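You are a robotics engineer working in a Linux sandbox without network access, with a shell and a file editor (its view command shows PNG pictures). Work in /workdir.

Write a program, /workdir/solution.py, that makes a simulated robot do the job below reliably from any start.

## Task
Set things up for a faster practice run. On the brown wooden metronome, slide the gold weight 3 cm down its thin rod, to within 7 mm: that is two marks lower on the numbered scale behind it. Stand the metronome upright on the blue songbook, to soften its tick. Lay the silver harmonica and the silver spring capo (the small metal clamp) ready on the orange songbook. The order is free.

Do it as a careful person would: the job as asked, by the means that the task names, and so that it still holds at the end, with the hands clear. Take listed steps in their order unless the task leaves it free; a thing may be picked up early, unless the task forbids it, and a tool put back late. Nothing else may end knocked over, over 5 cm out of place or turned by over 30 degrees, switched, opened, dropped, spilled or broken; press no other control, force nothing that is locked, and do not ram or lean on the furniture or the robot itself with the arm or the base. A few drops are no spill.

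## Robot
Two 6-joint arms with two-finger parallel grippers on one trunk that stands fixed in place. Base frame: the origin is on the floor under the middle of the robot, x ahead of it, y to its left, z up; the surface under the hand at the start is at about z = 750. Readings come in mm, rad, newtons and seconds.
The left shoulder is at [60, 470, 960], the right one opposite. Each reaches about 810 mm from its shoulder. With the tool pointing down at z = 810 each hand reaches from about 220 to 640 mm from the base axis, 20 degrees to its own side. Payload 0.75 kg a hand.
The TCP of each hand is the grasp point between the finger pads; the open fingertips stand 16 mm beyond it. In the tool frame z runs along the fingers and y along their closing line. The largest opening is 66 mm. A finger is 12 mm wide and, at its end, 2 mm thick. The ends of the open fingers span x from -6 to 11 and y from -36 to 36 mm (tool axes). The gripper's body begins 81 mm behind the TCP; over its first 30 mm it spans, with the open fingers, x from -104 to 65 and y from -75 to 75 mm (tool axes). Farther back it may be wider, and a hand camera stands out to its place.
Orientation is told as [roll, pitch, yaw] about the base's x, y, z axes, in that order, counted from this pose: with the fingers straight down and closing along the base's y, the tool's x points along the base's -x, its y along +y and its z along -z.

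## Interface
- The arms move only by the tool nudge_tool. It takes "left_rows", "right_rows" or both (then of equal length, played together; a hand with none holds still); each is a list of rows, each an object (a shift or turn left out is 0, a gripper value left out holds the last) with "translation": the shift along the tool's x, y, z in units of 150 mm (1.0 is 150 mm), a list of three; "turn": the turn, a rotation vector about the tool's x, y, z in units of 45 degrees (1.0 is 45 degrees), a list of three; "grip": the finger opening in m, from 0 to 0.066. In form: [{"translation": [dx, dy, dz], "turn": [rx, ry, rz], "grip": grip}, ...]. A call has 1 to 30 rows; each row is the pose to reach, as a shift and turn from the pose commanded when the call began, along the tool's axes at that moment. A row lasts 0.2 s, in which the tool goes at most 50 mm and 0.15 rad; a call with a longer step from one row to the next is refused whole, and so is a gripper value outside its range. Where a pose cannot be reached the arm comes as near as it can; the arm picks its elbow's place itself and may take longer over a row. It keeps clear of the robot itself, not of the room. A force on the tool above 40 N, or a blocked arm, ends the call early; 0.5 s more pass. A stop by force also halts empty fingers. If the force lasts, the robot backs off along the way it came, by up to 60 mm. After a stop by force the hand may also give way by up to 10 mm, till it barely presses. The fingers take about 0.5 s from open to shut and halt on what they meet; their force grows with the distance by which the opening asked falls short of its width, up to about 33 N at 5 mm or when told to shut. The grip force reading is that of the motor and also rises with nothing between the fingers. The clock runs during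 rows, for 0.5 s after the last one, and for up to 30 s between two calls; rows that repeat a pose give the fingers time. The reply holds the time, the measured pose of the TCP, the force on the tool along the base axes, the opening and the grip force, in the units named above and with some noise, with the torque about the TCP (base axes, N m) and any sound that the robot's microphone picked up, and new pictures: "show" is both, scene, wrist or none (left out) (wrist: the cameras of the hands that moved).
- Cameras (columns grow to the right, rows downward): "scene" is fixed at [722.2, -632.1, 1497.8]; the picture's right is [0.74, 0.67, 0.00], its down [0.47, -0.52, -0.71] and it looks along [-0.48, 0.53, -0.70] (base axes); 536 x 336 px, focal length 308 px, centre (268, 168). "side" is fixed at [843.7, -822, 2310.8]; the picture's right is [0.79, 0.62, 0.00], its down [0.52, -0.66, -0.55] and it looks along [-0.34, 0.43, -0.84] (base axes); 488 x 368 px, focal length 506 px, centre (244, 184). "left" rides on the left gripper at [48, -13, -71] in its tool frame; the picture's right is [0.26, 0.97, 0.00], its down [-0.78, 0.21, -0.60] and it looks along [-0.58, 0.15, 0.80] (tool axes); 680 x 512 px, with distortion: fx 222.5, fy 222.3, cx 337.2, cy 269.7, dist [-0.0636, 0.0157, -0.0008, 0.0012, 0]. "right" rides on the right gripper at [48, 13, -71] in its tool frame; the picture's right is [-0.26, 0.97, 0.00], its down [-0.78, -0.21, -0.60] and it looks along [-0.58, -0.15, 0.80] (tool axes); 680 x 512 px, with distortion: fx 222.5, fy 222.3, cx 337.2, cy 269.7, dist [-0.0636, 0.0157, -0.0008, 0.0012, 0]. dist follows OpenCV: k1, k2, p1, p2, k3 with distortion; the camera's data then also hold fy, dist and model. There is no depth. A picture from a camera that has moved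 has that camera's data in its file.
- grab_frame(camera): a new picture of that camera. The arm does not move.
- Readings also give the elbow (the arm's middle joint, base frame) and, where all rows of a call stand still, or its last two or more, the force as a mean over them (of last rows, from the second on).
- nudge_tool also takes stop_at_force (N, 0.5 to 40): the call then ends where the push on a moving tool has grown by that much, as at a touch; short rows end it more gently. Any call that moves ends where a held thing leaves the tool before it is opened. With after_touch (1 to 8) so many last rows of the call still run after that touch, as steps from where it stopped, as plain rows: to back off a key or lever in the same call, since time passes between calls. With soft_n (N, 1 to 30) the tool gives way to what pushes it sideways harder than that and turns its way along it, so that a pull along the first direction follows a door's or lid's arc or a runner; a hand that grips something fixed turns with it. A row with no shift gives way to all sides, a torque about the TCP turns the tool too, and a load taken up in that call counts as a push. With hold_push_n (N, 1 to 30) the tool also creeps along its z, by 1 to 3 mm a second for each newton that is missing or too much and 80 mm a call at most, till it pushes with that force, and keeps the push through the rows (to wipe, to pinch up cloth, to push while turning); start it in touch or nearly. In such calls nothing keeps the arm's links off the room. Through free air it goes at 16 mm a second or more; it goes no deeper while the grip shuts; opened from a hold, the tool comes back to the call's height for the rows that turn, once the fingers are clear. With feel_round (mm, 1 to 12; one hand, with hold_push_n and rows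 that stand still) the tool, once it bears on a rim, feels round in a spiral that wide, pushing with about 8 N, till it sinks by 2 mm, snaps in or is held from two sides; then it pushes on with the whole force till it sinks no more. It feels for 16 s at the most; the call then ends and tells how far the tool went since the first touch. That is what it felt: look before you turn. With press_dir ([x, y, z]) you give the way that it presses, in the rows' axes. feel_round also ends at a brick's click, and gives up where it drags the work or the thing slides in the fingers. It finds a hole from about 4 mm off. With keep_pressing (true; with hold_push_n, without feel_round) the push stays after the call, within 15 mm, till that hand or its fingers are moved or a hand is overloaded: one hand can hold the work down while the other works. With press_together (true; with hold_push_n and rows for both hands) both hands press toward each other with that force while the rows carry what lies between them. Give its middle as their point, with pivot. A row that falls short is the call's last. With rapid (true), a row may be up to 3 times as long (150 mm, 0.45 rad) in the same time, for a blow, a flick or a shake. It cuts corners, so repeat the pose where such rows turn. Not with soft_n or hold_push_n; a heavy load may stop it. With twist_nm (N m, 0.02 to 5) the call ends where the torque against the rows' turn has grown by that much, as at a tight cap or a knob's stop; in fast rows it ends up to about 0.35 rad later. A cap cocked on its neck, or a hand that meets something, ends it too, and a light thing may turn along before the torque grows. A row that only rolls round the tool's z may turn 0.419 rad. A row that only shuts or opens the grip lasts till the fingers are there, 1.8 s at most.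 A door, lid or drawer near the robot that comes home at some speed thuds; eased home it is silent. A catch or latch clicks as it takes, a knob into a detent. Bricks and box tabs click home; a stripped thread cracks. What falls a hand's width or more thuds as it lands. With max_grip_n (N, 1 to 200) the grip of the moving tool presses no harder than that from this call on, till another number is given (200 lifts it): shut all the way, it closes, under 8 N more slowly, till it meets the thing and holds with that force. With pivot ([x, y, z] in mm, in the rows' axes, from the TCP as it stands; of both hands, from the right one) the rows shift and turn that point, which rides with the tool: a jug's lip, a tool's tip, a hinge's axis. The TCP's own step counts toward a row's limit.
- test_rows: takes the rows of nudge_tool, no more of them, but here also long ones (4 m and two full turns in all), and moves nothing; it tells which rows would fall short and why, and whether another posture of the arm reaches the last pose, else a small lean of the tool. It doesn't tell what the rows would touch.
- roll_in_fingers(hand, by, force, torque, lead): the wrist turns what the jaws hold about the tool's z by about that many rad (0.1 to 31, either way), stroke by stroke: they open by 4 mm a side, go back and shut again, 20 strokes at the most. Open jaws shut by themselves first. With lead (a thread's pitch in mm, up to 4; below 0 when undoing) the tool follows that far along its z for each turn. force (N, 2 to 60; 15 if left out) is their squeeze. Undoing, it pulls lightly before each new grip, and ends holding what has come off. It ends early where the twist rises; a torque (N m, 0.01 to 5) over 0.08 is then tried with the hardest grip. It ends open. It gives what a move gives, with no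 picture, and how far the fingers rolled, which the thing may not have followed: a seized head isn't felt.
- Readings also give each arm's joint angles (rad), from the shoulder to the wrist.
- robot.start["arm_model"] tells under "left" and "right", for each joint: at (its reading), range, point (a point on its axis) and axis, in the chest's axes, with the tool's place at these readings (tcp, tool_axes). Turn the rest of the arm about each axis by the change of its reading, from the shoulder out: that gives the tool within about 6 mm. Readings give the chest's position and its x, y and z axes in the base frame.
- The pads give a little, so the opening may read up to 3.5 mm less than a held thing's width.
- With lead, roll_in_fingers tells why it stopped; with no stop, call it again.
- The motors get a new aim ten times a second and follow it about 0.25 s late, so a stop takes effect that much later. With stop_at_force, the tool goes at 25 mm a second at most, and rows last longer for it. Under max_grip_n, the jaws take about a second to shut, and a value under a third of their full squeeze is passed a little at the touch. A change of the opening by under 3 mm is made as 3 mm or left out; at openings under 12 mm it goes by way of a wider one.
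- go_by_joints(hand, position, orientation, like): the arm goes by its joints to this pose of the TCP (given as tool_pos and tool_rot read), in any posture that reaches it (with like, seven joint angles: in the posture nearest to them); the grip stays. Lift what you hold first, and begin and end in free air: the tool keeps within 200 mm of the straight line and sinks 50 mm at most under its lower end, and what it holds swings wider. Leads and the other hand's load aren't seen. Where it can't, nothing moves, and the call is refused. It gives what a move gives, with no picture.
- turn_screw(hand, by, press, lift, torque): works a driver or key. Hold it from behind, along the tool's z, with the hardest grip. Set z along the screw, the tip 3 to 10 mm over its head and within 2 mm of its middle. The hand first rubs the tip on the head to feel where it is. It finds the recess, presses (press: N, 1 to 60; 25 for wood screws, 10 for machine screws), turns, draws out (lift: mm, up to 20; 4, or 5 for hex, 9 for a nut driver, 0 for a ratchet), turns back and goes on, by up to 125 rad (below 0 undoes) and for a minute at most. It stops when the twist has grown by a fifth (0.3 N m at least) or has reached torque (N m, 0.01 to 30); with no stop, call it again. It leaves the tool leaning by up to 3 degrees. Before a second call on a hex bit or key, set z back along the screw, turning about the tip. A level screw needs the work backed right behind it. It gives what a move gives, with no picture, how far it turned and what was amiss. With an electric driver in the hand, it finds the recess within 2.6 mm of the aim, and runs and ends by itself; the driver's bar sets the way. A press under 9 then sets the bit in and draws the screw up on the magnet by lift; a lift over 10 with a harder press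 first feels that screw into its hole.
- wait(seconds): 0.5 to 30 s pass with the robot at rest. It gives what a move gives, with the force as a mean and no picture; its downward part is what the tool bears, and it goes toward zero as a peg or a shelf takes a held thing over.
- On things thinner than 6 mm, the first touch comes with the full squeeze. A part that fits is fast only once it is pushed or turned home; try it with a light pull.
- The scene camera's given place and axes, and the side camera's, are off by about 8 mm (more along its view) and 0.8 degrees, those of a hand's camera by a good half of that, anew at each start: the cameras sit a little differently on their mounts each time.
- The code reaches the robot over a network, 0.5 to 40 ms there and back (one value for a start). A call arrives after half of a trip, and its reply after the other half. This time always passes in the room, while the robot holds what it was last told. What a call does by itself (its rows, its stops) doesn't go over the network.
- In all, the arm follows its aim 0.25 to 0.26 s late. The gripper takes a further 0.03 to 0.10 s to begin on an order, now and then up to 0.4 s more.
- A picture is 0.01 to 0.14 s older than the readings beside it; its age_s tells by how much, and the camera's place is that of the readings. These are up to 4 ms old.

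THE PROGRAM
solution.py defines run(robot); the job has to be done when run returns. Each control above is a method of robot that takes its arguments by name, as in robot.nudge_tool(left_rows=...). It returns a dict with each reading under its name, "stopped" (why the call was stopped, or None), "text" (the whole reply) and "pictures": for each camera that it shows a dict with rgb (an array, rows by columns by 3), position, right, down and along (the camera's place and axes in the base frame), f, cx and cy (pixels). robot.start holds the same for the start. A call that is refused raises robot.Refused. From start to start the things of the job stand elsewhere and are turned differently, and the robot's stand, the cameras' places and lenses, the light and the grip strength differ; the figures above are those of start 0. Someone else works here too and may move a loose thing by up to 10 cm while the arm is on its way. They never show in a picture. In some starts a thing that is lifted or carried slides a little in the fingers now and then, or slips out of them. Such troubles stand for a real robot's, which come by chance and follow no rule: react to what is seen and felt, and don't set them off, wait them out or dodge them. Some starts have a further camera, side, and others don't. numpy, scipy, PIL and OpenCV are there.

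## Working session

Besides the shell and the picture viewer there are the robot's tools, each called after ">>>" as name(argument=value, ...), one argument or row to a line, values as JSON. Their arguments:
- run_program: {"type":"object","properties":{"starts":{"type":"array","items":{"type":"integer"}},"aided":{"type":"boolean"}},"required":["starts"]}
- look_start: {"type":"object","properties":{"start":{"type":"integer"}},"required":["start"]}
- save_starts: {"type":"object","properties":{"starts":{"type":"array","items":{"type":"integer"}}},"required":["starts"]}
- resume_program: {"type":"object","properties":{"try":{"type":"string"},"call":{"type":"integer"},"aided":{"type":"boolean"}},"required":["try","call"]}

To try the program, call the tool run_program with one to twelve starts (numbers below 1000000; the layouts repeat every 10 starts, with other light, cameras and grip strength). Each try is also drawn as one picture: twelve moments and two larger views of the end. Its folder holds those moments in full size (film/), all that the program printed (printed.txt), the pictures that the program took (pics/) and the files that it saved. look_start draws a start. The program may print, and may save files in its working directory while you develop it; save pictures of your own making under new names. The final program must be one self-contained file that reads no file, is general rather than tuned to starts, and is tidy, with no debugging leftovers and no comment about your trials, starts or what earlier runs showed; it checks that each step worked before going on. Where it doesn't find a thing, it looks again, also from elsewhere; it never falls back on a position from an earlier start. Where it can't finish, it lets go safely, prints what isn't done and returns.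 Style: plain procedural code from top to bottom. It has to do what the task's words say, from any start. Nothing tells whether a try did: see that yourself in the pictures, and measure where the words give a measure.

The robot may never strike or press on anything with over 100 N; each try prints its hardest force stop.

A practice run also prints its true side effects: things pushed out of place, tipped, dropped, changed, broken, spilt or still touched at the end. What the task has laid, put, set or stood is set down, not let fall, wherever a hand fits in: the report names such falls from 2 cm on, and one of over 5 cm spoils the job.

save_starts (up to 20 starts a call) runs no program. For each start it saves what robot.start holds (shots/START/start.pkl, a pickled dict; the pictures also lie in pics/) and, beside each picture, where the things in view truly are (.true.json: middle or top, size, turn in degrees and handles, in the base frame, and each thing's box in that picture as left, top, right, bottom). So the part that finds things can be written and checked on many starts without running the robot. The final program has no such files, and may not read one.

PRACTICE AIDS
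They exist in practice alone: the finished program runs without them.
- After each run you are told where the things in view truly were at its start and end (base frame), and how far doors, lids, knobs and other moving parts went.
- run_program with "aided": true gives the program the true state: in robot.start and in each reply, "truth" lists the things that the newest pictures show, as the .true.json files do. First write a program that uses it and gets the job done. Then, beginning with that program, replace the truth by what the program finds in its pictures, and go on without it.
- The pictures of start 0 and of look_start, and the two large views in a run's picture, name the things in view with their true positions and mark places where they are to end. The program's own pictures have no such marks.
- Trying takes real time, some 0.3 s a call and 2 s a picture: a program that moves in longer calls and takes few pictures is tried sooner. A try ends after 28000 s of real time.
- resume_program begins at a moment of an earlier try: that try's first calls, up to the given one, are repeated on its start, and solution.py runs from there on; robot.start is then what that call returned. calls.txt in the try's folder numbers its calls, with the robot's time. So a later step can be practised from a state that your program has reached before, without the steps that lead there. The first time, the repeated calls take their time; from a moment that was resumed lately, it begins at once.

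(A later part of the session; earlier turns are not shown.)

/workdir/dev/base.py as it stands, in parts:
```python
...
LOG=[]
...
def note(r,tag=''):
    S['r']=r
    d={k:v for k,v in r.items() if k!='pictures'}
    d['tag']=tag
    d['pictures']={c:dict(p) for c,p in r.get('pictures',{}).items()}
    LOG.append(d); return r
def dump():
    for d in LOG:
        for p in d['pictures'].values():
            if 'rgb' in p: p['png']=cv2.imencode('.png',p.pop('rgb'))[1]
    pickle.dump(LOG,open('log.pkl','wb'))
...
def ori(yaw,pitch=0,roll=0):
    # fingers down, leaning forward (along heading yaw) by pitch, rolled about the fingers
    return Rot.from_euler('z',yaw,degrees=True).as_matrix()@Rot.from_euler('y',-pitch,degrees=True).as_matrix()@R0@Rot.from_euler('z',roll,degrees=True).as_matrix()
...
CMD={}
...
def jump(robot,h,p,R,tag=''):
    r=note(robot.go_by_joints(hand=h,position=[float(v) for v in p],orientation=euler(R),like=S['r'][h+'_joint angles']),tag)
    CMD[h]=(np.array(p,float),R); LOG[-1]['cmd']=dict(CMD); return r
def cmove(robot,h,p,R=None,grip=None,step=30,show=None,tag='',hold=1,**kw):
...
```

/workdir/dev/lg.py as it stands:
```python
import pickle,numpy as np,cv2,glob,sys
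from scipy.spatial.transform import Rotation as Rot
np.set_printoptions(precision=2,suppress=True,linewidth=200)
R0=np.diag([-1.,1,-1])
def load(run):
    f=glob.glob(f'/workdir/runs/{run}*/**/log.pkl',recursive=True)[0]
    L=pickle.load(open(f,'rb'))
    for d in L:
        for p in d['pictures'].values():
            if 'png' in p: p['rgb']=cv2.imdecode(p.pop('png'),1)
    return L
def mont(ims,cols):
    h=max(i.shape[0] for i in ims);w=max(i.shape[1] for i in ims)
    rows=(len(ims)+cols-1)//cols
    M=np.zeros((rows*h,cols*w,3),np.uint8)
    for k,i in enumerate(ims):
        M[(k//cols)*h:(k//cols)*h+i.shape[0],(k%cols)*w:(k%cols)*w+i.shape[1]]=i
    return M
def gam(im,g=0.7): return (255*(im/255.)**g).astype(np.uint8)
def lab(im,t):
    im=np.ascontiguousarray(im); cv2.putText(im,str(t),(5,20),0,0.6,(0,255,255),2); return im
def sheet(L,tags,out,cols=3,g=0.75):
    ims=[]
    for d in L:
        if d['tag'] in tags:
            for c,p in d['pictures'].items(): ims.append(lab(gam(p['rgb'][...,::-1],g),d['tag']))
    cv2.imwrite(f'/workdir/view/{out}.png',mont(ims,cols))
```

```bash
cd /workdir/dev; cat > vis0.py <<'E'
import numpy as np, cv2
from scipy.spatial.transform import Rotation as Rot
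from scipy.ndimage import map_coordinates
def rv(w): return cv2.Rodrigues(np.asarray(w,float))[0]
def rz(a): return rv([0,0,a])
def frustum(z0,w0,f0,b0,z1,w1,f1,b1):
    return np.array([[-w0,f0,z0],[w0,f0,z0],[w0,b0,z0],[-w0,b0,z0],[-w1,f1,z1],[w1,f1,z1],[w1,b1,z1],[-w1,b1,z1]],float)
FACES=[(0,3,2),(4,5,6),(0,1,5),(1,2,6),(2,3,7),(3,0,4)]
TOP=[(4,5),(5,6),(6,7),(7,4)];FOOT=[(0,1),(1,2),(2,3),(3,0)];POST=[(0,4),(1,5),(2,6),(3,7)]
def planes(V):
    n=np.array([np.cross(V[b]-V[a],V[c]-V[a]) for a,b,c in FACES]);n/=np.linalg.norm(n,axis=1)[:,None]
    return n,(n*V[[f[0] for f in FACES]]).sum(1)
def shape(solids,lines,pitch):
    P,T,I=[],[],[]
    for i,(a,b) in enumerate(lines):
        a,b=np.array(a,float),np.array(b,float);l=np.linalg.norm(b-a);n=max(2,int(l/pitch))
        for u in (np.arange(n)+1)/(n+1): P.append(a+u*(b-a));T.append((b-a)/l);I.append(i)
    return dict(P=np.array(P),T=np.array(T),I=np.array(I),solids=[planes(V) for V in solids],V=solids,lines=lines)
def ed(V,E): return [(V[a],V[b]) for a,b in E]
MP=dict(h0=7,w0=55,d0=53,h1=64.3,w1=44.4,f1=45.7,f2=21.9,b1=42,h2=205.2,w2=18,f3=19.9,b3=10.9,ya=-5.6,sw=13.5,s0=68.6,s1=200,m0=104.5,mw=11.6,cw=18.5,cf=21,cb=11.5,pw=58,pd=56,top=222)
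def metro(P=MP,pitch=5):
    g=type('o',(),P)
    A=frustum(0,g.pw,-g.pd,g.pd,g.h0,g.pw,-g.pd,g.pd);B=frustum(g.h0,g.w0,-g.d0,g.d0,g.h1,g.w1,-g.f1,g.b1)
    C=frustum(g.h1,g.w1,-g.f2,g.b1,g.h2,g.w2,-g.f3,g.b3);D=frustum(g.h2,g.cw,-g.cf,g.cb,g.top,1.5,g.ya-1.5,g.ya+1.5)
    fy=lambda z:-(g.f2+(g.f3-g.f2)*(z-g.h1)/(g.h2-g.h1))-.5
    S=np.array([[-g.sw,fy(g.s0),g.s0],[g.sw,fy(g.s0),g.s0],[g.sw,fy(g.s1),g.s1],[-g.sw,fy(g.s1),g.s1]])
    lines=ed(A,TOP+FOOT)+ed(B,POST)+[(B[4],B[5]),(B[4],C[0]),(B[5],C[1]),(C[0],C[1])]+ed(C,POST)+ed(D,FOOT+POST)+ed(S,FOOT)
    return shape([A,B,C,D],lines,pitch)
Bk=frustum(0,75,-105,105,12,75,-105,105)
BOOK=shape([Bk],ed(Bk,TOP),6)
METRO=metro()
def mkview(p):
    im=cv2.GaussianBlur(p['rgb'].astype(np.float32),(0,0),0.8)
    return dict(rgb=p['rgb'],im=im,R=np.array([p['right'],p['down'],p['along']]).T,t=np.array(p['position'],float),f=np.array([p['f'],p.get('fy',p['f'])]),c=np.array([p['cx'],p['cy']]),k=np.array(p.get('dist',np.zeros(5))))
def pix(v,X):
    z=np.maximum(X[...,2],1e-3);x=X[...,0]/z;y=X[...,1]/z;r=x*x+y*y;k=v['k']
    s=1+r*(k[0]+r*k[1])
    return np.stack([x*s+2*k[2]*x*y+k[3]*(r+2*x*x),y*s+k[2]*(r+2*y*y)+2*k[3]*x*y],-1)*v['f']+v['c']
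def proj(v,P,R=None,t=None):
    return pix(v,(P-(v['t'] if t is None else t))@(v['R'] if R is None else R))
def hidden(sh,P,eye):
    h=np.zeros(len(P),bool);D=eye-P
    for n,d in sh['solids']:
        a=P@n.T-d+0.15;b=D@n.T
        with np.errstate(divide='ignore',invalid='ignore'): u=-a/b
        lo=np.where(b<0,u,0).max(1);hi=np.where(b>0,u,1).min(1)
        h|=lo<hi
    return h
def points(v,things,mask=None):
    out=[]
    for k,(sh,c,yaw) in enumerate(things):
        Ro=rz(yaw);P=sh['P']@Ro.T+c;T=sh['T']@Ro.T;ok=np.ones(len(P),bool)
        for s2,c2,y2 in things: ok&=~hidden(s2,(P-c2)@rz(y2),(v['t']-c2)@rz(y2))
        uv=proj(v,P);H,W=v['im'].shape[:2]
        ok&=(uv[:,0]>3)&(uv[:,0]<W-4)&(uv[:,1]>3)&(uv[:,1]<H-4)
        if mask is not None: ok[ok]&=mask[uv[ok,1].astype(int),uv[ok,0].astype(int)]
        out.append((P[ok],T[ok],np.full(ok.sum(),k),np.nonzero(ok)[0]))
    P,T,K,I=[np.concatenate(x) for x in zip(*out)]
    uv=proj(v,P);tt=proj(v,P+T*.5)-uv;tt/=np.linalg.norm(tt,axis=1)[:,None]+1e-9
    return P,K,I,uv,np.stack([-tt[:,1],tt[:,0]],1)
def samp(im,uv):
    s=uv.shape[:-1];m=uv.reshape(s[0],-1,2).astype(np.float32)
    return cv2.remap(im,m,None,cv2.INTER_LINEAR,borderMode=cv2.BORDER_REPLICATE).reshape(s+im.shape[2:])
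def match(v,uv,n,rng):
    s=np.arange(-rng-1,rng+1.01,.5);tt=np.stack([n[:,1],-n[:,0]],1)
    G=uv[:,None,None]+s[None,:,None,None]*n[:,None,None]+np.arange(-2,3)[None,None,:,None]*tt[:,None,None]
    prof=samp(v['im'],G).mean(2);e=np.linalg.norm(prof[:,2:]-prof[:,:-2],axis=2);s=s[1:-1]
    pk=(e[:,1:-1]>=e[:,2:])&(e[:,1:-1]>e[:,:-2])
    sc=pk*e[:,1:-1]/(e[:,1:-1]+8)*np.exp(-.5*(s[1:-1]/rng)**2)
    j=sc.argmax(1)+1;i=np.arange(len(j));a,b,c=e[i,j-1],e[i,j],e[i,j+1]
    off=s[j]+.25*np.clip((a-c)/np.minimum(a-2*b+c,-1e-6),-1,1)
    return uv+off[:,None]*n,(sc.max(1)>0)*b**2/(b**2+25),off
def tensor(v,sig):
    gx=cv2.Sobel(v['im'],-1,1,0)/8;gy=cv2.Sobel(v['im'],-1,0,1)/8
    a,b=(gx*gx-gy*gy).sum(2),2*(gx*gy).sum(2);m=(gx*gx+gy*gy).sum(2)+25
    return cv2.GaussianBlur(np.stack([a/m,b/m],2),(0,0),sig)
def coarse(v,things,mask,span=8):
    P,K,I,uv,n=points(v,things,mask);J=tensor(v,2.5)*mask[...,None]
    if len(P)<20: return 0
    g=np.radians(np.arange(-span,span+.1,1.));W=np.stack(np.meshgrid(g,g,g),-1).reshape(-1,3)
    Rs=Rot.from_rotvec(W).as_matrix()@v['R']
    U=pix(v,(P-v['t'])[::2]@Rs);n=n[::2];q=np.stack([n[:,0]**2-n[:,1]**2,2*n[:,0]*n[:,1]],1)
    sc=(samp(J,U)*q).sum(2).mean(1);v['R']=Rs[sc.argmax()];return sc.max()
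def refine(v,things,mask,ranges=(8,6,4,3,2,2)):
    R0,t0=v['R'].copy(),v['t'].copy()
    for rng in ranges:
        P,K,I,uv,n=points(v,things,mask)
        if len(P)<20: return None
        m,w,off=match(v,uv,n,rng)
        for it in range(4):
            u=proj(v,P);r=((m-u)*n).sum(1);E=np.eye(3)
            J=np.stack([((proj(v,P,rv(e*1e-4)@v['R'])-u)*n).sum(1)*1e4 for e in E]+[((proj(v,P,None,v['t']+e*.01)-u)*n).sum(1)*100 for e in E],1)
            W=w/(1+(r/(rng*.3))**2)**2
            pr=np.r_[[1/.1**2]*3,[1/10.**2]*3];d0=np.r_[Rot.from_matrix(v['R']@R0.T).as_rotvec(),v['t']-t0]
            H=J.T@(J*W[:,None])+np.diag(pr);d=np.linalg.solve(H,J.T@(W*r)-pr*d0)
            v['R']=rv(d[:3])@v['R'];v['t']=v['t']+d[3:]
    return dict(P=P,K=K,I=I,m=m,n=n,w=w,r=r,W=W,H=H)
def fmask(h,opening,grow=0):
    o=opening/66
    L=[(0,255+60*o),(200-50*o,270+40*o),(335-72*o,215+15*o),(352-72*o,225+15*o),(365-115*o,470),(330-120*o,512),(0,512)]
    Rr=[(680,250-55*o),(450+30*o,245-55*o),(330+85*o,210-25*o),(335+80*o,240),(370+150*o,470),(390+150*o,512),(680,512)]
    m=np.ones((512,680),np.uint8)
    for p in (L,Rr):
        p=np.array(p)
        if h=='left': p=p*[-1,1]+[688,-12]
        p[:,0]=np.where(p[:,0]<15,0,p[:,0]);p[:,1]=np.where(p[:,1]>495,512,p[:,1])
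        cv2.fillPoly(m,[p.astype(np.int32)],0)
    return cv2.erode(m,np.ones((9+grow,9+grow)))>0
def draw(v,things,mask=None,g=0.75):
    im=(255*(v['rgb'][...,::-1]/255.)**g).astype(np.uint8).copy()
    for u in points(v,things,mask)[3]: cv2.circle(im,tuple(int(x) for x in np.round(u*16)),10,(0,255,0),-1,cv2.LINE_AA,4)
    return im
E
cat > cal1.py <<'E'
from lg import *
from vis0 import *
import pickle
def things_of(L,metro=True):
    T={}
    for d in L[:30]:
        for t in d['truth']:
            if t['name']=='songbook': T.setdefault('b%d'%(t['centre'][1]>-20),(BOOK,np.r_[t['centre'][:2],750.],np.radians(t['yaw'])))
            if t['name']=='metronome' and metro: T.setdefault('m',(METRO,np.r_[t['centre'][:2],750.],np.radians(t['yaw'])))
    return [T[k] for k in sorted(T)]
if __name__=='__main__':
  out={}
  for run in ['003_start5','003_start2','003_start10']:
    L=load(run);th=things_of(L,run!='003_start10');ims=[]
    for d in L[1:]:
        for h,p in d['pictures'].items():
            v=mkview(p);R,t=v['R'].copy(),v['t'].copy();mask=fmask(h,d[h+'_grip_width'])
            sc=coarse(v,th,mask);o=refine(v,th,mask)
            if o is None: continue
            Rt=Rot.from_euler('xyz',d[h+'_tool_rot']).as_matrix()@R0
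            dR=v['R']@R.T;w=Rot.from_matrix(dR).as_rotvec();tcp=v['t']+dR@(d[h+'_tool_pos']-t)-d[h+'_tool_pos']
            sd=np.sqrt(np.diag(np.linalg.inv(o['H'])));good=(np.abs(o['r'])<1)*o['w']
            if good.mean()>.5 and sd[3:].max()<2.2 and run!='003_start10': print(run[-2:],h[0],d['tag'],len(good),'%.2f'%good.mean(),'base',np.degrees(w).round(1),'tool',np.degrees(Rt.T@w).round(1),'tcp',tcp.round(0),'q',np.round(d[h+'_joint angles'],1)[[0,4,5,6]])
            out.setdefault((run,h),[]).append(dict(o=o,R=v['R'],t=v['t'],R0=R,t0=t,good=good.mean(),d={k:x for k,x in d.items() if k!='pictures'}))
            im=draw(v,th,mask);im[~mask]//=2
            ims.append(lab(im,d['tag']))
    cv2.imwrite('../view/%s.png'%run,mont(ims[::6][:9],3))
  pickle.dump(out,open('cal1.pkl','wb'))
E
time python3 cal1.py
```

```text
t5 l g66 403 0.79 base [ 1.2 -3.8 -0.6] tool [-1.2 -3.8  0.6] tcp [ 7. -6. -5.] q [0.9 0.  2.  0.8]
t5 l g40 376 0.79 base [ 1.2 -4.  -0.7] tool [-1.2 -4.   0.6] tcp [ 5. -6. -4.] q [0.9 0.  2.  0.8]
t5 l g15 328 0.80 base [ 1.2 -4.1 -0.7] tool [-1.3 -4.2  0.6] tcp [ 5. -6. -5.] q [0.9 0.  2.  0.8]
t5 l v2 454 0.67 base [ 1.5 -3.3 -0.3] tool [-1.9 -3.   0.6] tcp [ 8. -8. -5.] q [0.8 0.  2.  0.6]
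t5 l v3 454 0.68 base [ 1.5 -3.3 -0.3] tool [-1.9 -3.   0.6] tcp [ 8. -8. -4.] q [0.8 0.  2.  0.6]
t5 l v5 474 0.81 base [-0.2 -3.8 -2.3] tool [ 2.  -3.7  1.6] tcp [  3. -12.   8.] q [ 1.6 -0.7  1.7  1.7]
t5 l v8 426 0.84 base [ 0.8 -4.3 -0.5] tool [-0.4 -4.3  0.6] tcp [ 3. -6. -1.] q [ 1.1 -0.2  2.   1. ]
t5 l v9 478 0.76 base [ 1.2 -3.4 -0.1] tool [-1.9 -3.1  0.5] tcp [ 8. -9. -3.] q [ 0.9 -0.1  2.   0.7]
t5 l v11 464 0.74 base [ 1.3 -3.9 -1.7] tool [-1.6 -3.8  1.9] tcp [  8. -10.   0.] q [ 1.  -0.2  1.6  0.8]
t5 l v14 319 0.71 base [ 1.8 -3.8 -2.6] tool [ 2.3 -1.7  4. ] tcp [ 5. -1. -1.] q [ 1.  -0.1  0.9  2.1]
t5 l v15 173 0.86 base [ 1.5 -3.6 -3.2] tool [ 1.2 -0.7  4.9] tcp [  4.   4. -10.] q [0.8 0.4 0.6 2.1]
t5 l v18 155 0.98 base [ 2.5 -3.7 -2.4] tool [-1.  -2.1  4.5] tcp [ 4. -2. -4.] q [0.6 0.6 0.7 0.6]
t5 l v19 198 0.99 base [-0.3 -2.2 -4.7] tool [4.  0.9 3.2] tcp [ -3. -10.   7.] q [ 1.9 -1.1  1.2  2.9]
t5 l v20 260 0.70 base [ 0.5 -3.9 -2.9] tool [ 3.  -1.   3.7] tcp [ 7. -1.  3.] q [ 1.2 -0.4  0.9  2.3]
t5 l v21 129 0.96 base [ 2.8 -3.6 -2.5] tool [-2.3 -1.5  4.4] tcp [ 0. -4. -5.] q [ 0.5  0.8  0.7 -0. ]
t5 r g66 276 0.74 base [ 3.1 -1.2 -1.7] tool [-3.1 -1.1  1.7] tcp [3. 5. 7.] q [ 0.9 -0.   2.   0.9]
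t5 r g40 247 0.91 base [ 2.1  0.2 -1.6] tool [-2.1  0.3  1.6] tcp [ 2. -0. -3.] q [ 0.9 -0.   2.   0.9]
t5 r g15 243 0.93 base [ 2.1  0.1 -1.6] tool [-2.1  0.1  1.6] tcp [ 1. -0. -2.] q [ 0.9 -0.   2.   0.9]
t5 r v0 336 0.89 base [ 2.  -0.4 -1.4] tool [-1.8 -0.9  1.4] tcp [-0.  2. -2.] q [0.9 0.  2.  0.6]
t5 r v1 226 0.89 base [ 2.4  1.2 -1.8] tool [-1.6  1.7  2.2] tcp [ 2.  1. -1.] q [ 1.1 -0.1  1.3  1.4]
t5 r v2 407 0.84 base [ 3.1  0.9 -1.4] tool [-1.6 -1.2  2.9] tcp [2. 4. 1.] q [ 1.1 -0.4  0.8  0.6]
t5 r v5 124 0.96 base [ 1.9 -0.2 -2. ] tool [-0.9  1.7  2. ] tcp [-8.  2. -3.] q [ 1.  -0.   1.5  2.1]
t5 r v6 163 0.99 base [ 2.3 -0.5 -1.9] tool [-2.3 -0.1  1.9] tcp [-3. -0. -3.] q [ 0.8 -0.   1.6  1. ]
t5 r v7 94 0.99 base [ 1.9 -0.7 -2.2] tool [-1.9  0.9  2.2] tcp [-6.  0. -2.] q [ 0.8 -0.   1.4  1.6]
t5 r v8 174 0.99 base [ 2.1  0.3 -0.9] tool [-0.7  1.6  1.5] tcp [-3. -1. -4.] q [ 1.3 -0.6  2.1  1.8]
t5 r v10 262 0.77 base [ 1.8  0.4 -1.4] tool [-0.7  1.   2. ] tcp [-2.  3. -5.] q [ 1.4 -0.5  1.7  1.6]
t5 r v11 198 0.95 base [ 2.5  2.1 -0.6] tool [-0.8  3.   1.2] tcp [ 9. -3.  2.] q [ 1.4 -0.6  2.   1.6]
t5 r v12 118 0.98 base [ 1.7 -0.4 -2.1] tool [-1.2  1.2  2.2] tcp [-7.  2. -2.] q [ 0.9 -0.1  1.4  1.9]
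t5 r v13 215 0.97 base [ 2.3  0.6 -0.8] tool [-1.1  1.5  1.7] tcp [-2. -1. -2.] q [ 1.4 -0.6  1.9  1.7]
t5 r v14 492 0.83 base [ 2.5  1.1 -1.4] tool [-1.7  0.8  2.5] tcp [-0.  2. -1.] q [ 1.3 -0.5  1.2  1.3]
t5 r v15 139 0.99 base [ 2.1 -0.5 -1.9] tool [-2.   0.5  2.1] tcp [-5.  1. -2.] q [ 0.9 -0.1  1.4  1.4]
t5 r v21 142 0.85 base [ 2.9  0.1 -1.8] tool [1.8 1.9 2.1] tcp [-10.   3.  -3.] q [ 1.  -0.2  1.6 -3.1]
t2 l g66 441 0.67 base [-2.   1.5 -1.7] tool [2.  1.5 1.7] tcp [ 1. -3. -5.] q [0.7 0.  2.  0.7]
t2 l g40 410 0.70 base [-2.3  0.9 -1.7] tool [2.3 0.9 1.7] tcp [ 2. -3. -2.] q [0.7 0.  2.  0.7]
t2 l g15 383 0.73 base [-2.3  0.6 -1.8] tool [2.2 0.6 1.9] tcp [-1. -3. -2.] q [0.7 0.  2.  0.7]
t2 l v0 365 0.79 base [-2.4  1.4 -1.9] tool [2.6 0.9 2. ] tcp [ 2. -3. -3.] q [0.7 0.  2.  0.5]
t2 l v1 398 0.79 base [-2.2  1.6 -2. ] tool [2.4 1.2 2.1] tcp [ 3. -3. -3.] q [ 0.8 -0.   2.   0.6]
t2 l v2 339 0.87 base [-2.6  1.3 -1.7] tool [2.8 0.7 1.8] tcp [ 2. -3. -4.] q [0.6 0.1 2.  0.4]
t2 l v3 351 0.54 base [-2.2  1.  -1.8] tool [2.4 0.6 1.9] tcp [  1. -12.   0.] q [0.6 0.1 2.  0.4]
t2 l v5 251 0.86 base [-2.8  0.4 -0.4] tool [ 1.8 -2.2 -0.2] tcp [ 0. -4.  1.] q [ 0.4  0.3  1.2 -0.7]
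t2 l v6 322 0.75 base [-2.8  1.6 -1. ] tool [3.2 0.2 1.1] tcp [ 1. -5. -3.] q [0.6 0.1 1.7 0.1]
t2 l v7 435 0.76 base [-1.3  1.4  0.2] tool [ 1.3  1.  -1. ] tcp [-0. -6. -2.] q [ 0.8 -0.3  0.9  0.7]
t2 l v10 204 0.77 base [-2.6  0.7 -0.5] tool [ 2.2 -1.6 -0. ] tcp [-2. -5. -1.] q [ 0.5  0.2  1.3 -0.4]
t2 l v13 204 0.87 base [-2.9  0.1 -0. ] tool [ 1.  -2.7 -0.3] tcp [ 2. -3.  3.] q [ 0.2  0.5  1.2 -1.1]
t2 l v16 286 0.75 base [-2.4 -2.2  0.6] tool [-1.3 -3.   0.5] tcp [-4. -1.  7.] q [-0.2  0.7  1.4 -1.6]
t2 l v17 492 0.76 base [-2.1 -0.2 -0.1] tool [ 1.3 -1.4 -0.9] tcp [-1. -7.  1.] q [ 0.4  0.3  0.9 -0.3]
t2 l v19 505 0.75 base [-2.2 -0.3  0.5] tool [ 1.  -1.7 -1.2] tcp [ 0. -7.  2.] q [ 0.3  0.4  0.9 -0.5]
t2 l v20 380 0.75 base [-1.6  1.2  0. ] tool [ 1.7  0.5 -0.9] tcp [-1. -6. -1.] q [ 0.8 -0.1  0.9  0.5]
t2 l v21 161 0.95 base [-2.4  1.  -0.6] tool [1.7 2.1 0.4] tcp [ 4. -4. -3.] q [0.6 0.1 1.5 1.1]
t2 r g66 198 0.98 base [ 0.  -0.6 -0.7] tool [-0.  -0.6  0.7] tcp [-0.  2. -1.] q [ 0.7 -0.   2.   0.7]
t2 r g40 210 0.98 base [ 0.  -0.6 -0.7] tool [-0.  -0.6  0.7] tcp [-0.  3. -1.] q [0.7 0.  2.  0.7]
t2 r g15 208 0.98 base [ 0.  -0.6 -0.7] tool [-0.  -0.6  0.7] tcp [-0.  2. -1.] q [0.7 0.  2.  0.7]
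t2 r v1 173 0.99 base [ 0.5  0.  -0.6] tool [ 0.1 -0.5  0.6] tcp [-0.  2. -1.] q [ 0.5  0.4  1.  -0.8]
t2 r v2 284 0.79 base [ 0.   0.4 -0.3] tool [0.1 0.4 0.3] tcp [9. 5. 4.] q [ 1.3 -0.5  1.5  1.4]
t2 r v3 162 0.91 base [ 0.1 -0.5 -0.6] tool [ 0.1 -0.5  0.6] tcp [-0.  3. -1.] q [ 0.7 -0.   1.6  0.3]
t2 r v4 197 0.98 base [ 0.4  0.3 -0.5] tool [ 0.  -0.4  0.6] tcp [-1.  1. -1.] q [ 0.1  0.7  1.4 -1.6]
t2 r v5 411 0.85 base [ 0.5 -0.  -0.5] tool [ 0.1 -0.4  0.6] tcp [-0.  2. -1.] q [ 0.2  0.7  0.8 -1.1]
t2 r v6 233 0.93 base [-0.1 -0.4 -0.7] tool [ 0.2 -0.4  0.7] tcp [ 0.  4. -1.] q [ 0.7 -0.   1.9  0.3]
t2 r v7 395 0.83 base [1.  0.6 0.2] tool [-1.  -0.3  0.6] tcp [12.  1. -3.] q [ 0.4  0.4  0.8 -0.6]
t2 r v8 232 0.87 base [ 0.7 -0.8 -0.6] tool [ 1.  -0.5  0.6] tcp [-5.  0. -1.] q [ 0.7  0.   1.5 -1.1]
t2 r v11 244 0.97 base [ 0.3 -0.1 -0.6] tool [0.4 0.1 0.6] tcp [-3. -1. -1.] q [ 0.7  0.1  1.4 -2.1]
t2 r v13 301 0.95 base [ 0.5 -0.2 -0.7] tool [ 0.1 -0.2  0.8] tcp [1. 5. 0.] q [ 1.5 -0.8  1.3  1.7]
t2 r v16 276 0.87 base [ 0.4 -0.4 -0.4] tool [-0.2 -0.5  0.5] tcp [ 2.  2. -1.] q [ 0.9 -0.2  1.3  0.8]
t2 r v17 158 0.99 base [ 0.  -0.6 -0.5] tool [ 0.  -0.5  0.5] tcp [ 2.  3. -1.] q [ 0.9 -0.2  1.2  1. ]
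t2 r v19 417 0.82 base [ 0.6 -0.5 -0.5] tool [-0.  -0.7  0.6] tcp [-0.  3. -1.] q [ 1.  -0.3  1.   0.6]
t2 r v20 250 0.93 base [ 0.2 -0.8 -0.7] tool [ 0.3 -0.8  0.6] tcp [-1.  4. -0.] q [ 0.9 -0.3  0.9  0.8]
t2 r v21 292 0.78 base [ 0.6 -0.7 -0.6] tool [ 0.8 -0.5  0.6] tcp [-4.  1. -0.] q [ 0.8  0.   1.6 -1. ]
real	0m34.280s
user	0m33.583s
sys	0m1.315s
```

```bash
cd /workdir/dev; cat > kin.py <<'E'
import numpy as np, cv2
def rv(w): return cv2.Rodrigues(np.asarray(w,float))[0]
def rz(a): c,s=np.cos(a),np.sin(a);return np.array([[c,-s,0],[s,c,0],[0,0,1.]])
def ry(a): c,s=np.cos(a),np.sin(a);return np.array([[c,0,s],[0,1.,0],[-s,0,c]])
SG={'left':-1,'right':1}
def fk(h,q,full=False):
    s=SG[h];S=np.array([60,-470.*s,960]);A=rz(s*q[0])
    E=S+A@ry(q[1])@[60,0,300.];F=A@ry(q[1]+q[2]);W=E+F[:,2]*300
    R=F@rz(s*q[3])@ry(q[4])@rz(s*q[5]);p=W+R[:,2]*200
    if full: return p,R,S,E,W,A,F
    return p,R
def q6(d,h): return np.delete(np.array(d[h+'_joint angles']),2)
E
cat > cal2.py <<'E'
from lg import *
from vis0 import *
from kin import *
from cal1 import things_of
from scipy.optimize import least_squares
out=pickle.load(open('cal1.pkl','rb'))
def grav(h,q):
    p,R,S,E,W,A,F=fk(h,q,True);G=W+R[:,2]*90-R[:,0]*10
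    ms=[(0.8,(S+E)/2),(0.6,(E+W)/2),(0.9,G)]
    ax=[np.zeros(3),A[:,1],A[:,1],SG[h]*F[:,2],F@rz(SG[h]*q[3])[:,1],SG[h]*R[:,2]];pt=[S,S,E,W,W,W];fr=[0,0,1,2,2,2]
    return np.array([sum(np.cross(c-o,[0,0,-9.81e-3*m])@a for m,c in ms[f:]) for a,o,f in zip(ax,pt,fr)])
if __name__=='__main__':
 for (run,h),V in out.items():
    e=np.array([np.r_[fk(h,q6(x['d'],h))[0]-x['d'][h+'_tool_pos'],np.degrees(Rot.from_matrix(fk(h,q6(x['d'],h))[1]@(Rot.from_euler('xyz',x['d'][h+'_tool_rot']).as_matrix()@R0).T).as_rotvec())] for x in V])
    M=np.array([fk(h,q6(x['d'],h))[1].T@(x['t0']-x['d'][h+'_tool_pos']) for x in V])
    print('==',run,h,'fk err',np.abs(e).max(0),'mount sd',M.std(0))
    th=things_of(load(run),run!='003_start10')
    V=[x for x in V if x['good']>.6]
    v0=dict(f=np.array([222.5,222.3]),c=np.array([337.2,269.7]),k=np.array([-0.0636,0.0157,-0.0008,0.0012]))
    for x in V:
        x['q']=q6(x['d'],h);x['g']=grav(h,x['q']);p,R=fk(h,x['q']);x['mR']=R.T@x['R0'];x['mt']=R.T@(x['t0']-p)
    def cam(x,a):
        p,R=fk(h,x['q']+a[:6]+a[12:18]*x['g']);return R@rv(a[6:9])@x['mR'],p+R@(x['mt']+a[9:12])
    def pts(x,a):
        o=x['o'];P=o['P'].copy()
        for k,(sh,c,y) in enumerate(th):
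            b=a[18+3*k:21+3*k];i=o['K']==k;P[i]=(P[i]-c)@rz(b[2]).T+c+[b[0],b[1],0]
        return P
    for mode in (0,1):
        pr=np.r_[[.05]*6,[.01]*3,[5]*3,[1e-6,.01,.01,.02,.02,1e-6] if mode else [1e-6]*6,[.3,.3,.005]*3]
        def res(z):
            a=z*pr
            return np.concatenate([(((x['o']['m']-proj(v0,pts(x,a),*cam(x,a)))*x['o']['n']).sum(1)*np.sqrt(x['o']['W'])*.5)[::2] for x in V]+[z])
        s=least_squares(res,np.zeros(27),loss='soft_l1',max_nfev=25);a=s.x*pr
        print(' off',np.degrees(a[:6]),'mount',np.degrees(a[6:9]),a[9:12],'comp deg/Nm',np.degrees(a[12:18]),'rms px %.2f'%(2*np.sqrt(np.mean(s.fun[:-27]**2))))
    print('  per view',np.array([np.sqrt(np.average(((x['o']['m']-proj(v0,pts(x,a),*cam(x,a)))*x['o']['n']).sum(1)**2,weights=x['o']['W'])) for x in V]).round(1))
E
time python3 cal2.py
```

```text
== 003_start5 left fk err [0.72 1.02 1.18 0.16 0.14 0.19] mount sd [1.06 0.7  0.45]
 off [ 1.34  0.81 -0.27 -3.35 -1.31 -0.46] mount [-0.1  -0.47  0.02] [-6.42 -2.88  0.08] comp deg/Nm [-0.  0. -0.  0.  0. -0.] rms px 0.43
 off [ 1.36  0.26  0.48 -3.39 -1.36 -0.49] mount [-0.06 -0.46  0.03] [-6.78 -2.67  1.05] comp deg/Nm [ 0.    0.04 -0.14  0.25  0.26 -0.  ] rms px 0.41
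  per view [0.3 0.4 0.3 0.4 1.3 0.3 0.3 0.4 0.5 1.3 0.4 0.3 0.4 0.9 0.4 0.3 0.3 0.3 0.6 0.5 0.3 0.4 0.5 1.  0.3]
== 003_start5 right fk err [0.87 0.66 1.25 0.16 0.12 0.19] mount sd [0.56 0.79 0.22]
 off [-0.08 -0.42  0.25  1.51 -1.61  1.34] mount [ 0.38 -0.38  0.09] [-2.82 -3.3   4.47] comp deg/Nm [-0.  0. -0.  0. -0.  0.] rms px 3.07
 off [ 0.16 -1.59 -2.64  1.21 -1.37  1.54] mount [ 0.52 -0.26  0.09] [-3.23 -2.65  9.22] comp deg/Nm [ 0.    0.06  0.93  1.21 -1.19  0.  ] rms px 2.90
  per view [ 8.5  2.3  2.1  1.8  1.2  0.7  7.1  0.6  0.8  0.6  0.4  1.1  6.2  0.8  1.8  0.5  0.7  0.9  0.7  0.7  0.3  0.4 10.7  4.5  0.6]
== 003_start2 left fk err [0.76 0.71 1.42 0.13 0.15 0.15] mount sd [0.77 0.52 0.22]
 off [-0.87  0.05  0.1   2.65 -0.31 -1.5 ] mount [ 0.06 -0.48 -0.04] [-0.36 -4.31  1.98] comp deg/Nm [ 0.  0. -0.  0. -0.  0.] rms px 0.63
 off [-0.93 -0.01  1.32  2.73 -0.34 -1.55] mount [ 0.13 -0.44 -0.01] [-0.87 -3.78  2.15] comp deg/Nm [ 0.   -0.01 -0.29  0.26  0.07 -0.  ] rms px 0.61
  per view [1.9 0.8 0.8 0.6 0.5 0.6 0.5 0.4 0.6 0.5 2.3 0.2 0.5 0.4 1.2 0.8 0.6 0.4 0.9 0.4 0.2 0.5 0.4 0.3]
== 003_start2 right fk err [0.73 0.94 1.52 0.11 0.14 0.16] mount sd [0.36 0.6  0.22]
 off [ 0.13 -0.15  0.05 -0.11 -0.14  0.68] mount [ 0.24 -0.33  0.02] [-0.5   3.05  1.99] comp deg/Nm [ 0. -0. -0.  0. -0. -0.] rms px 0.39
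 off [ 0.16 -0.05  0.39 -0.12 -0.12  0.7 ] mount [ 0.24 -0.38  0.03] [-0.24  3.07  2.35] comp deg/Nm [ 0.   -0.02 -0.1   0.05  0.02 -0.  ] rms px 0.38
  per view [0.3 0.2 0.2 0.2 0.4 1.4 0.3 0.2 0.3 0.3 0.9 0.3 0.2 0.1 0.3 0.3 0.4 0.2 0.2 0.3 0.4 0.2 0.2 0.2 0.4]
== 003_start10 left fk err [0.71 0.94 1.5  0.14 0.11 0.16] mount sd [0.7  0.69 0.35]
 off [-1.74 -0.15  0.76  4.42 -0.47 -0.81] mount [ 0.24 -0.49  0.04] [-3.86 -0.46  5.54] comp deg/Nm [-0.  0.  0.  0. -0. -0.] rms px 1.05
 off [-1.75 -0.61 -0.74  4.32 -0.47 -0.82] mount [ 0.21 -0.23  0.04] [-4.62 -0.71  6.43] comp deg/Nm [-0.    0.03  0.48  0.23 -0.53 -0.  ] rms px 0.93
  per view [0.3 0.5 0.8 0.9 1.2 0.5 0.5 4.  1.  1.  0.3 0.4 0.4 0.4 0.5 1.4 0.8 0.7 0.7 1.1 1.2 0.5 0.5 0.2 0.7]
== 003_start10 right fk err [0.96 0.69 1.06 0.1  0.18 0.14] mount sd [0.43 0.52 0.25]
 off [ 1.2   0.09 -0.15 -2.77 -0.66  0.43] mount [-0.01 -0.04  0.05] [-1.72 -3.84  9.69] comp deg/Nm [-0. -0. -0.  0.  0.  0.] rms px 0.21
 off [ 1.21  0.05  0.03 -2.76 -0.6   0.45] mount [ 0.   -0.15  0.06] [-1.32 -3.77 10.47] comp deg/Nm [-0.   -0.   -0.06  0.22  0.19  0.  ] rms px 0.19
  per view [0.2 0.2 0.3 0.3 0.3 0.2 0.2 0.2 0.2 0.2 0.2 0.2 0.2 0.2 0.2 0.2 0.2 0.2 0.2 0.2 0.2 0.2 0.2 0.2 0.2]
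real	0m34.350s
user	0m43.137s
sys	0m0.504s
```

View /workdir/view/003_start2.png

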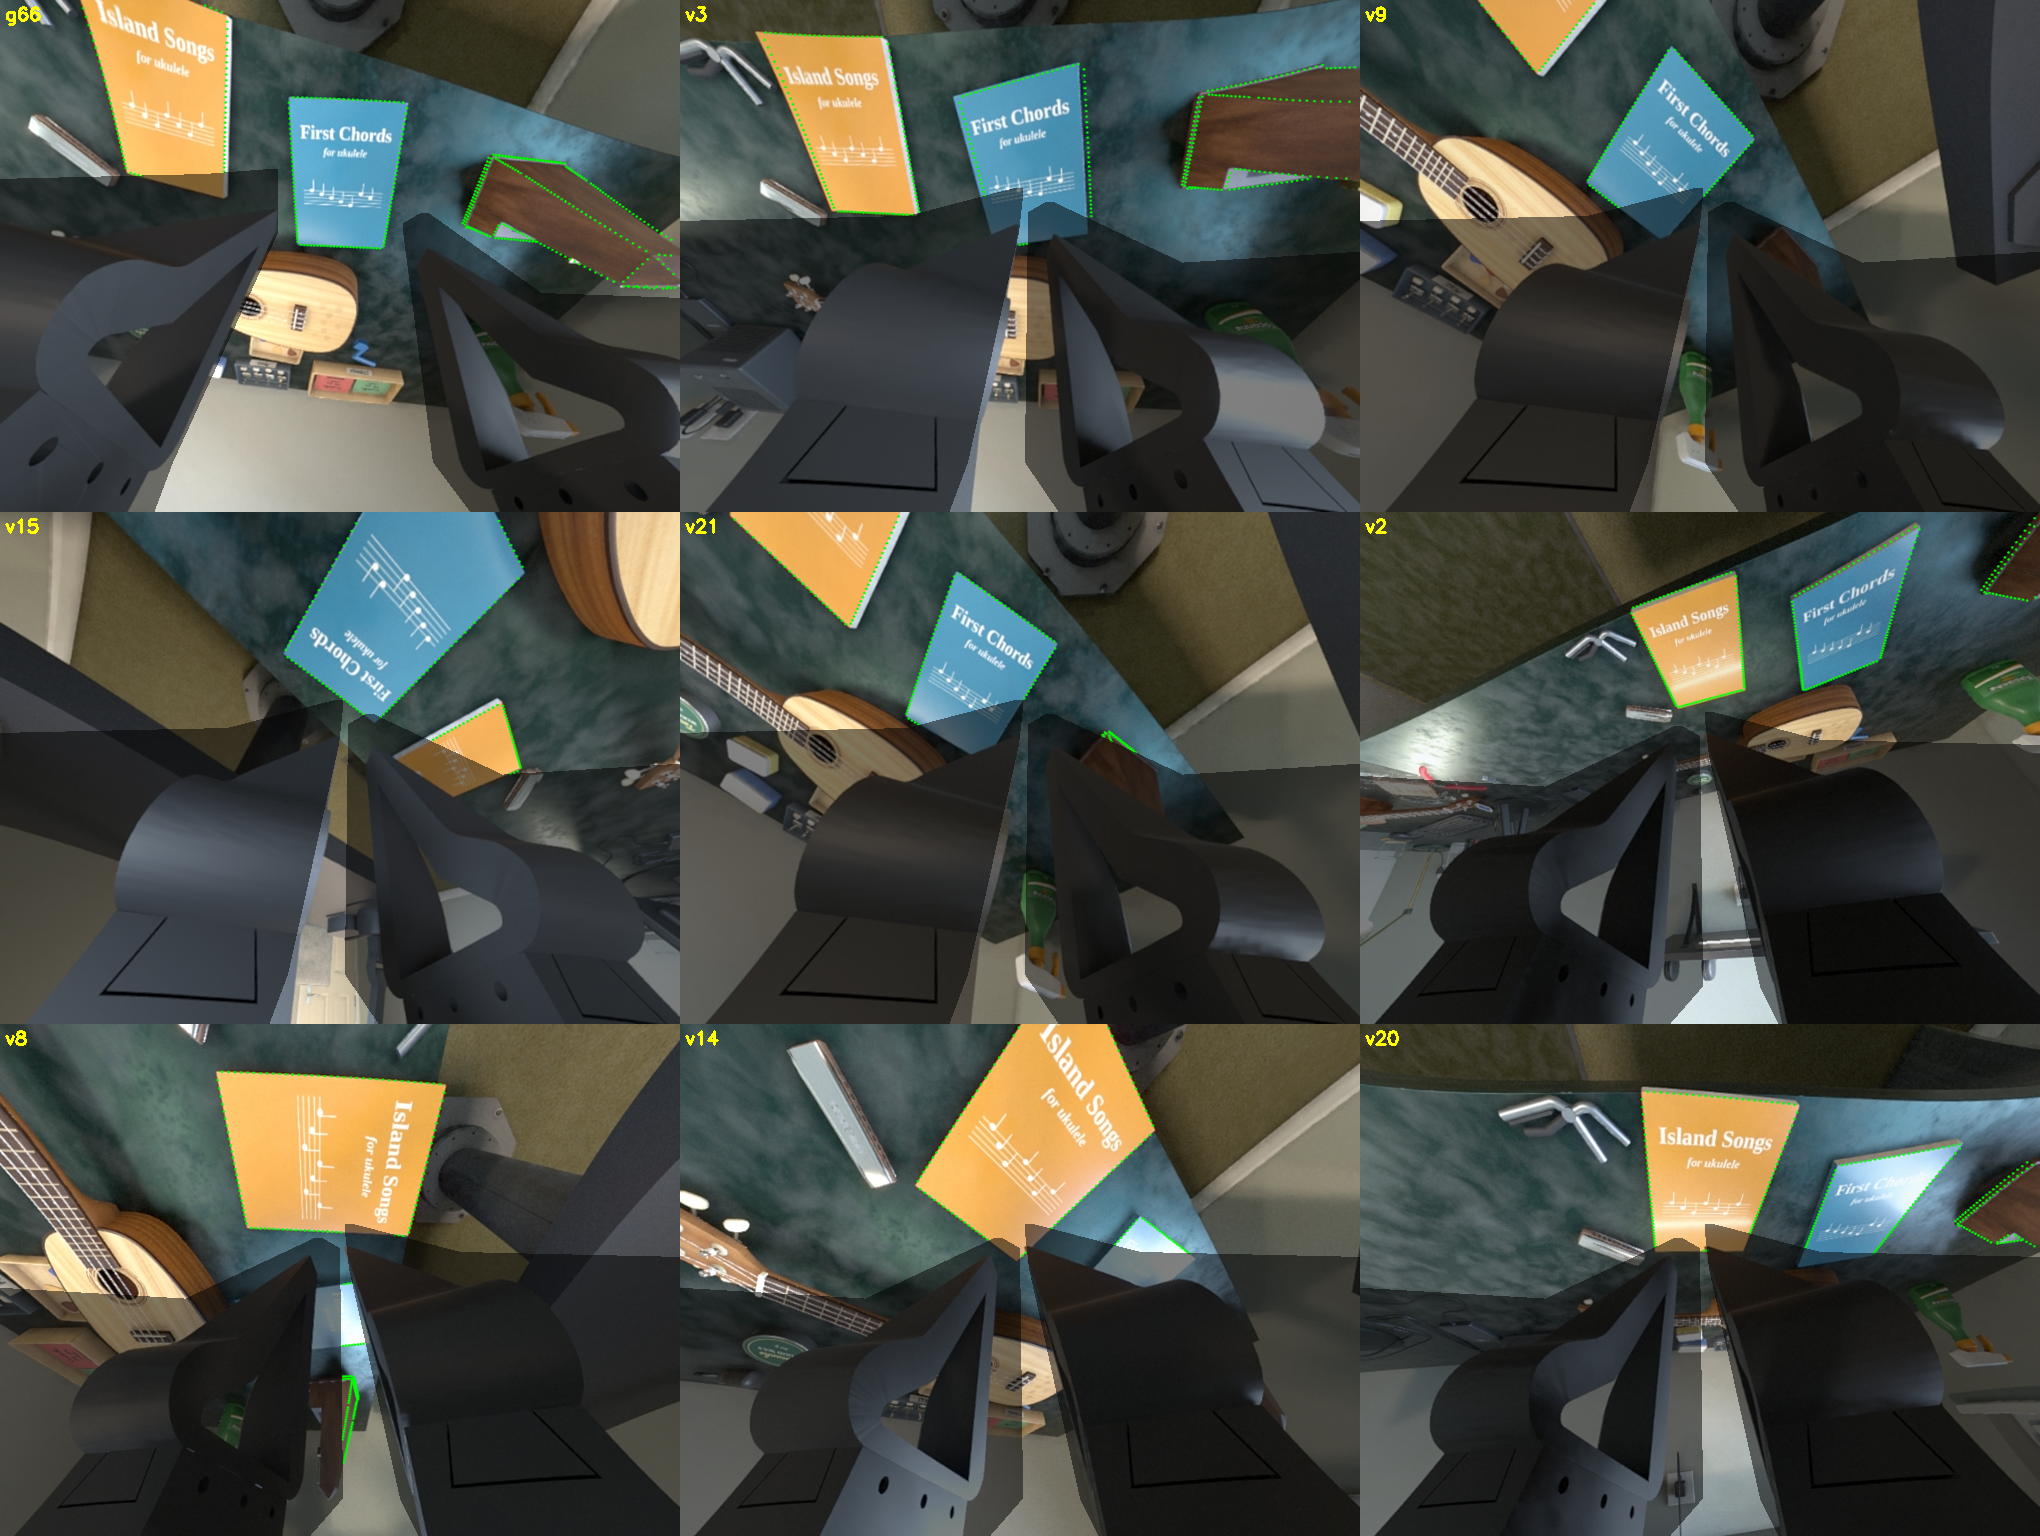

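```bash
cd /workdir/dev; cat >> kin.py <<'E'
LO=np.array([-3.054,-1.815,0.035,-3.054,-1.832,-3.054]);HI=np.array([3.054,1.221,3.106,3.054,2.199,3.054])
def ik(h,p,R,near):
    s=SG[h];w=p-200*R[:,2]-[60,-470.*s,960];phi=np.arctan2(w[1],w[0]);r=np.hypot(w[0],w[1]);d=np.linalg.norm(w);l1=np.hypot(60,300)
    if d>605: return None
    el=np.arccos((d*d-l1*l1-300**2)/(600*l1));a=np.arctan2(r,w[2])-np.arctan2(300*np.sin(el),l1+300*np.cos(el));b=np.arctan2(60,300)
    M=(rz(phi)@ry(a+el)).T@R;out=[]
    for k in (1,-1):
        out.append(np.array([s*phi,a-b,el+b,s*np.arctan2(k*M[1,2],k*M[0,2]),k*np.arccos(np.clip(M[2,2],-1,1)),s*np.arctan2(k*M[2,1],-k*M[2,0])]))
    return min(out,key=lambda q:np.abs(q-near)[3:5].sum())
E
cat > cal3.py <<'E'
from cal2 import *
for (run,h) in [('003_start10','right'),('003_start2','right'),('003_start5','left')]:
  V=[x for x in out[run,h] if x['good']>.6];th=things_of(load(run),run!='003_start10')
  v0=dict(f=np.array([222.5,222.3]),c=np.array([337.2,269.7]),k=np.array([-0.0636,0.0157,-0.0008,0.0012]))
  Rt=lambda x:Rot.from_euler('xyz',x['d'][h+'_tool_rot']).as_matrix()@R0
  mR=Rot.from_matrix([Rt(x).T@x['R0'] for x in V]).mean().as_matrix();mt=np.mean([Rt(x).T@(x['t0']-x['d'][h+'_tool_pos']) for x in V],0)
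  print('mount',mt,np.round(Rot.from_matrix(mR).as_rotvec(),4).tolist(),'cam-fk sd',np.std([fk(h,q6(x['d'],h))[1].T@(x['t0']-fk(h,q6(x['d'],h))[0]) for x in V],0),'cam-tool base',np.std([x['t0']-x['d'][h+'_tool_pos']-Rt(x)@mt for x in V],0),np.mean([x['t0']-x['d'][h+'_tool_pos']-Rt(x)@[48,13*SG[h],-71] for x in V],0))
  for src in ('joint','tool','cam'):
    for x in V:
        q=q6(x['d'],h)
        if src=='tool': q=ik(h,np.array(x['d'][h+'_tool_pos']),Rt(x),q)
        if src=='cam': R=Rot.from_matrix(x['R0']@mR.T).as_matrix();q=ik(h,x['t0']-R@mt,R,q)
        x['q']=q
    def cam(x,a):
        p,R=fk(h,x['q']+a[:6]);return R@rv(a[6:9])@mR,p+R@(mt+a[9:12])
    def pts(x,a):
        o=x['o'];P=o['P'].copy()
        for k,(sh,c,y) in enumerate(th):
            b=a[12+3*k:15+3*k];i=o['K']==k;P[i]=(P[i]-c)@rz(b[2]).T+c+[b[0],b[1],0]
        return P
    pr=np.r_[[.05]*6,[.01]*3,[5]*3,[.3,.3,.005]*3]
    V=[x for x in V if x['q'] is not None]
    def res(z):
        a=z*pr
        return np.concatenate([(((x['o']['m']-proj(v0,pts(x,a),*cam(x,a)))*x['o']['n']).sum(1)*np.sqrt(x['o']['W'])*2)[::2] for x in V]+[z])
    s=least_squares(res,np.zeros(21),loss='cauchy',max_nfev=25);a=s.x*pr
    print(run,h,src,len(V),'cost %.0f'%s.cost,np.degrees(a[:9]),a[9:12]+mt)
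E
python3 cal3.py
cd ..; cat dev/base.py dev/kin.py > solution.py; cat >> solution.py <<'E'
def run(robot):
    import builtins
    note(robot.start,'start')
    pr=builtins.print; builtins.print=lambda *a,**k:None
    rng=np.random.default_rng(1)
    try:
        for h,s in (('left',1),('right',-1)):
            jump(robot,h,[300,s*200,1090],ori(0),'j')
        for h,s in (('left',1),('right',-1)):
            c=np.array([350,s*160,1060.]);R=ori(-s*45,45*(s>0))
            cmove(robot,h,c,R,tag='go')
            for ax in (2,0,1):
                for k in [2,4,6,8,10,14,18,22,20,18,16,14,12,10,8,6,4,2,0]:
                    cmove(robot,h,c+np.eye(3)[ax]*k,R,tag='step%d'%ax,hold=0)
            for k in range(3): note(robot.wait(seconds=2),'wait'); LOG[-1]['cmd']=dict(CMD); LOG[-1]['hand']=h
            n=0
            while n<30:
                p=np.array([rng.uniform(280,480),s*rng.uniform(80,350),rng.uniform(1030,1100) if s>0 else rng.uniform(850,1000)]);R=ori(-s*rng.uniform(0,70),rng.uniform(0,45),rng.uniform(-30,30))
                q=ik(h,p,R,q6(S['r'],h))
                if q is None or q[2]<0.7 or (q<LO+.2).any() or (q>HI-.2).any(): continue
                cmove(robot,h,p,R,tag='rand');n+=1
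            cmove(robot,h,[300,s*300,1090],ori(0),tag='back')
    finally:
        builtins.print=pr
        dump()
E
```

```text
mount [ 48.28  12.38 -71.27] [-0.4479, -0.581, 1.7584] cam-fk sd [0.62 0.78 0.4 ] cam-tool base [0.3  0.3  0.17] [-0.09 -0.95  0.13]
003_start10 right joint 25 cost 362 [ 1.1   0.12 -0.2  -2.77 -0.59  0.29 -0.02 -0.05  0.03] [ 45.89   8.87 -61.73]
003_start10 right tool 23 cost 157 [ 1.15  0.12 -0.18 -2.78 -0.63  0.32 -0.02 -0.11  0.04] [ 46.42   8.67 -61.36]
003_start10 right cam 23 cost 131 [ 1.23  0.17 -0.21 -2.77 -0.62  0.27 -0.03 -0.07  0.03] [ 46.68   8.39 -62.01]
mount [ 48.48  12.82 -71.28] [-0.4486, -0.583, 1.758] cam-fk sd [0.46 0.85 0.3 ] cam-tool base [0.34 0.32 0.2 ] [-0.61 -0.63  0.15]
003_start2 right joint 25 cost 583 [ 0.28 -0.26  0.09 -0.11 -0.16  0.92  0.18 -0.3   0.01] [ 47.35  15.59 -68.89]
003_start2 right tool 21 cost 295 [ 0.22 -0.23  0.09 -0.11 -0.16  0.83  0.21 -0.35  0.  ] [ 48.    15.77 -68.69]
003_start2 right cam 21 cost 271 [ 0.15 -0.14  0.09 -0.11 -0.19  0.72  0.23 -0.36  0.  ] [ 48.15  15.79 -69.5 ]
mount [ 48.11 -13.84 -71.8 ] [-0.544, -0.4186, 1.2639] cam-fk sd [0.86 0.64 0.56] cam-tool base [0.62 0.66 0.22] [ 0.38 -1.32  1.09]
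003_start5 left joint 25 cost 600 [ 1.36  0.36 -0.04 -3.36 -1.43 -0.82 -0.17 -0.39  0.06] [ 40.75 -16.07 -69.34]
003_start5 left tool 21 cost 434 [ 1.38  0.32  0.02 -3.39 -1.44 -0.8  -0.11 -0.38  0.06] [ 40.88 -15.83 -68.74]
003_start5 left cam 15 cost 272 [ 1.3   0.35  0.16 -3.36 -1.58 -0.81 -0.1  -0.33  0.06] [ 40.44 -17.11 -69.48]
```

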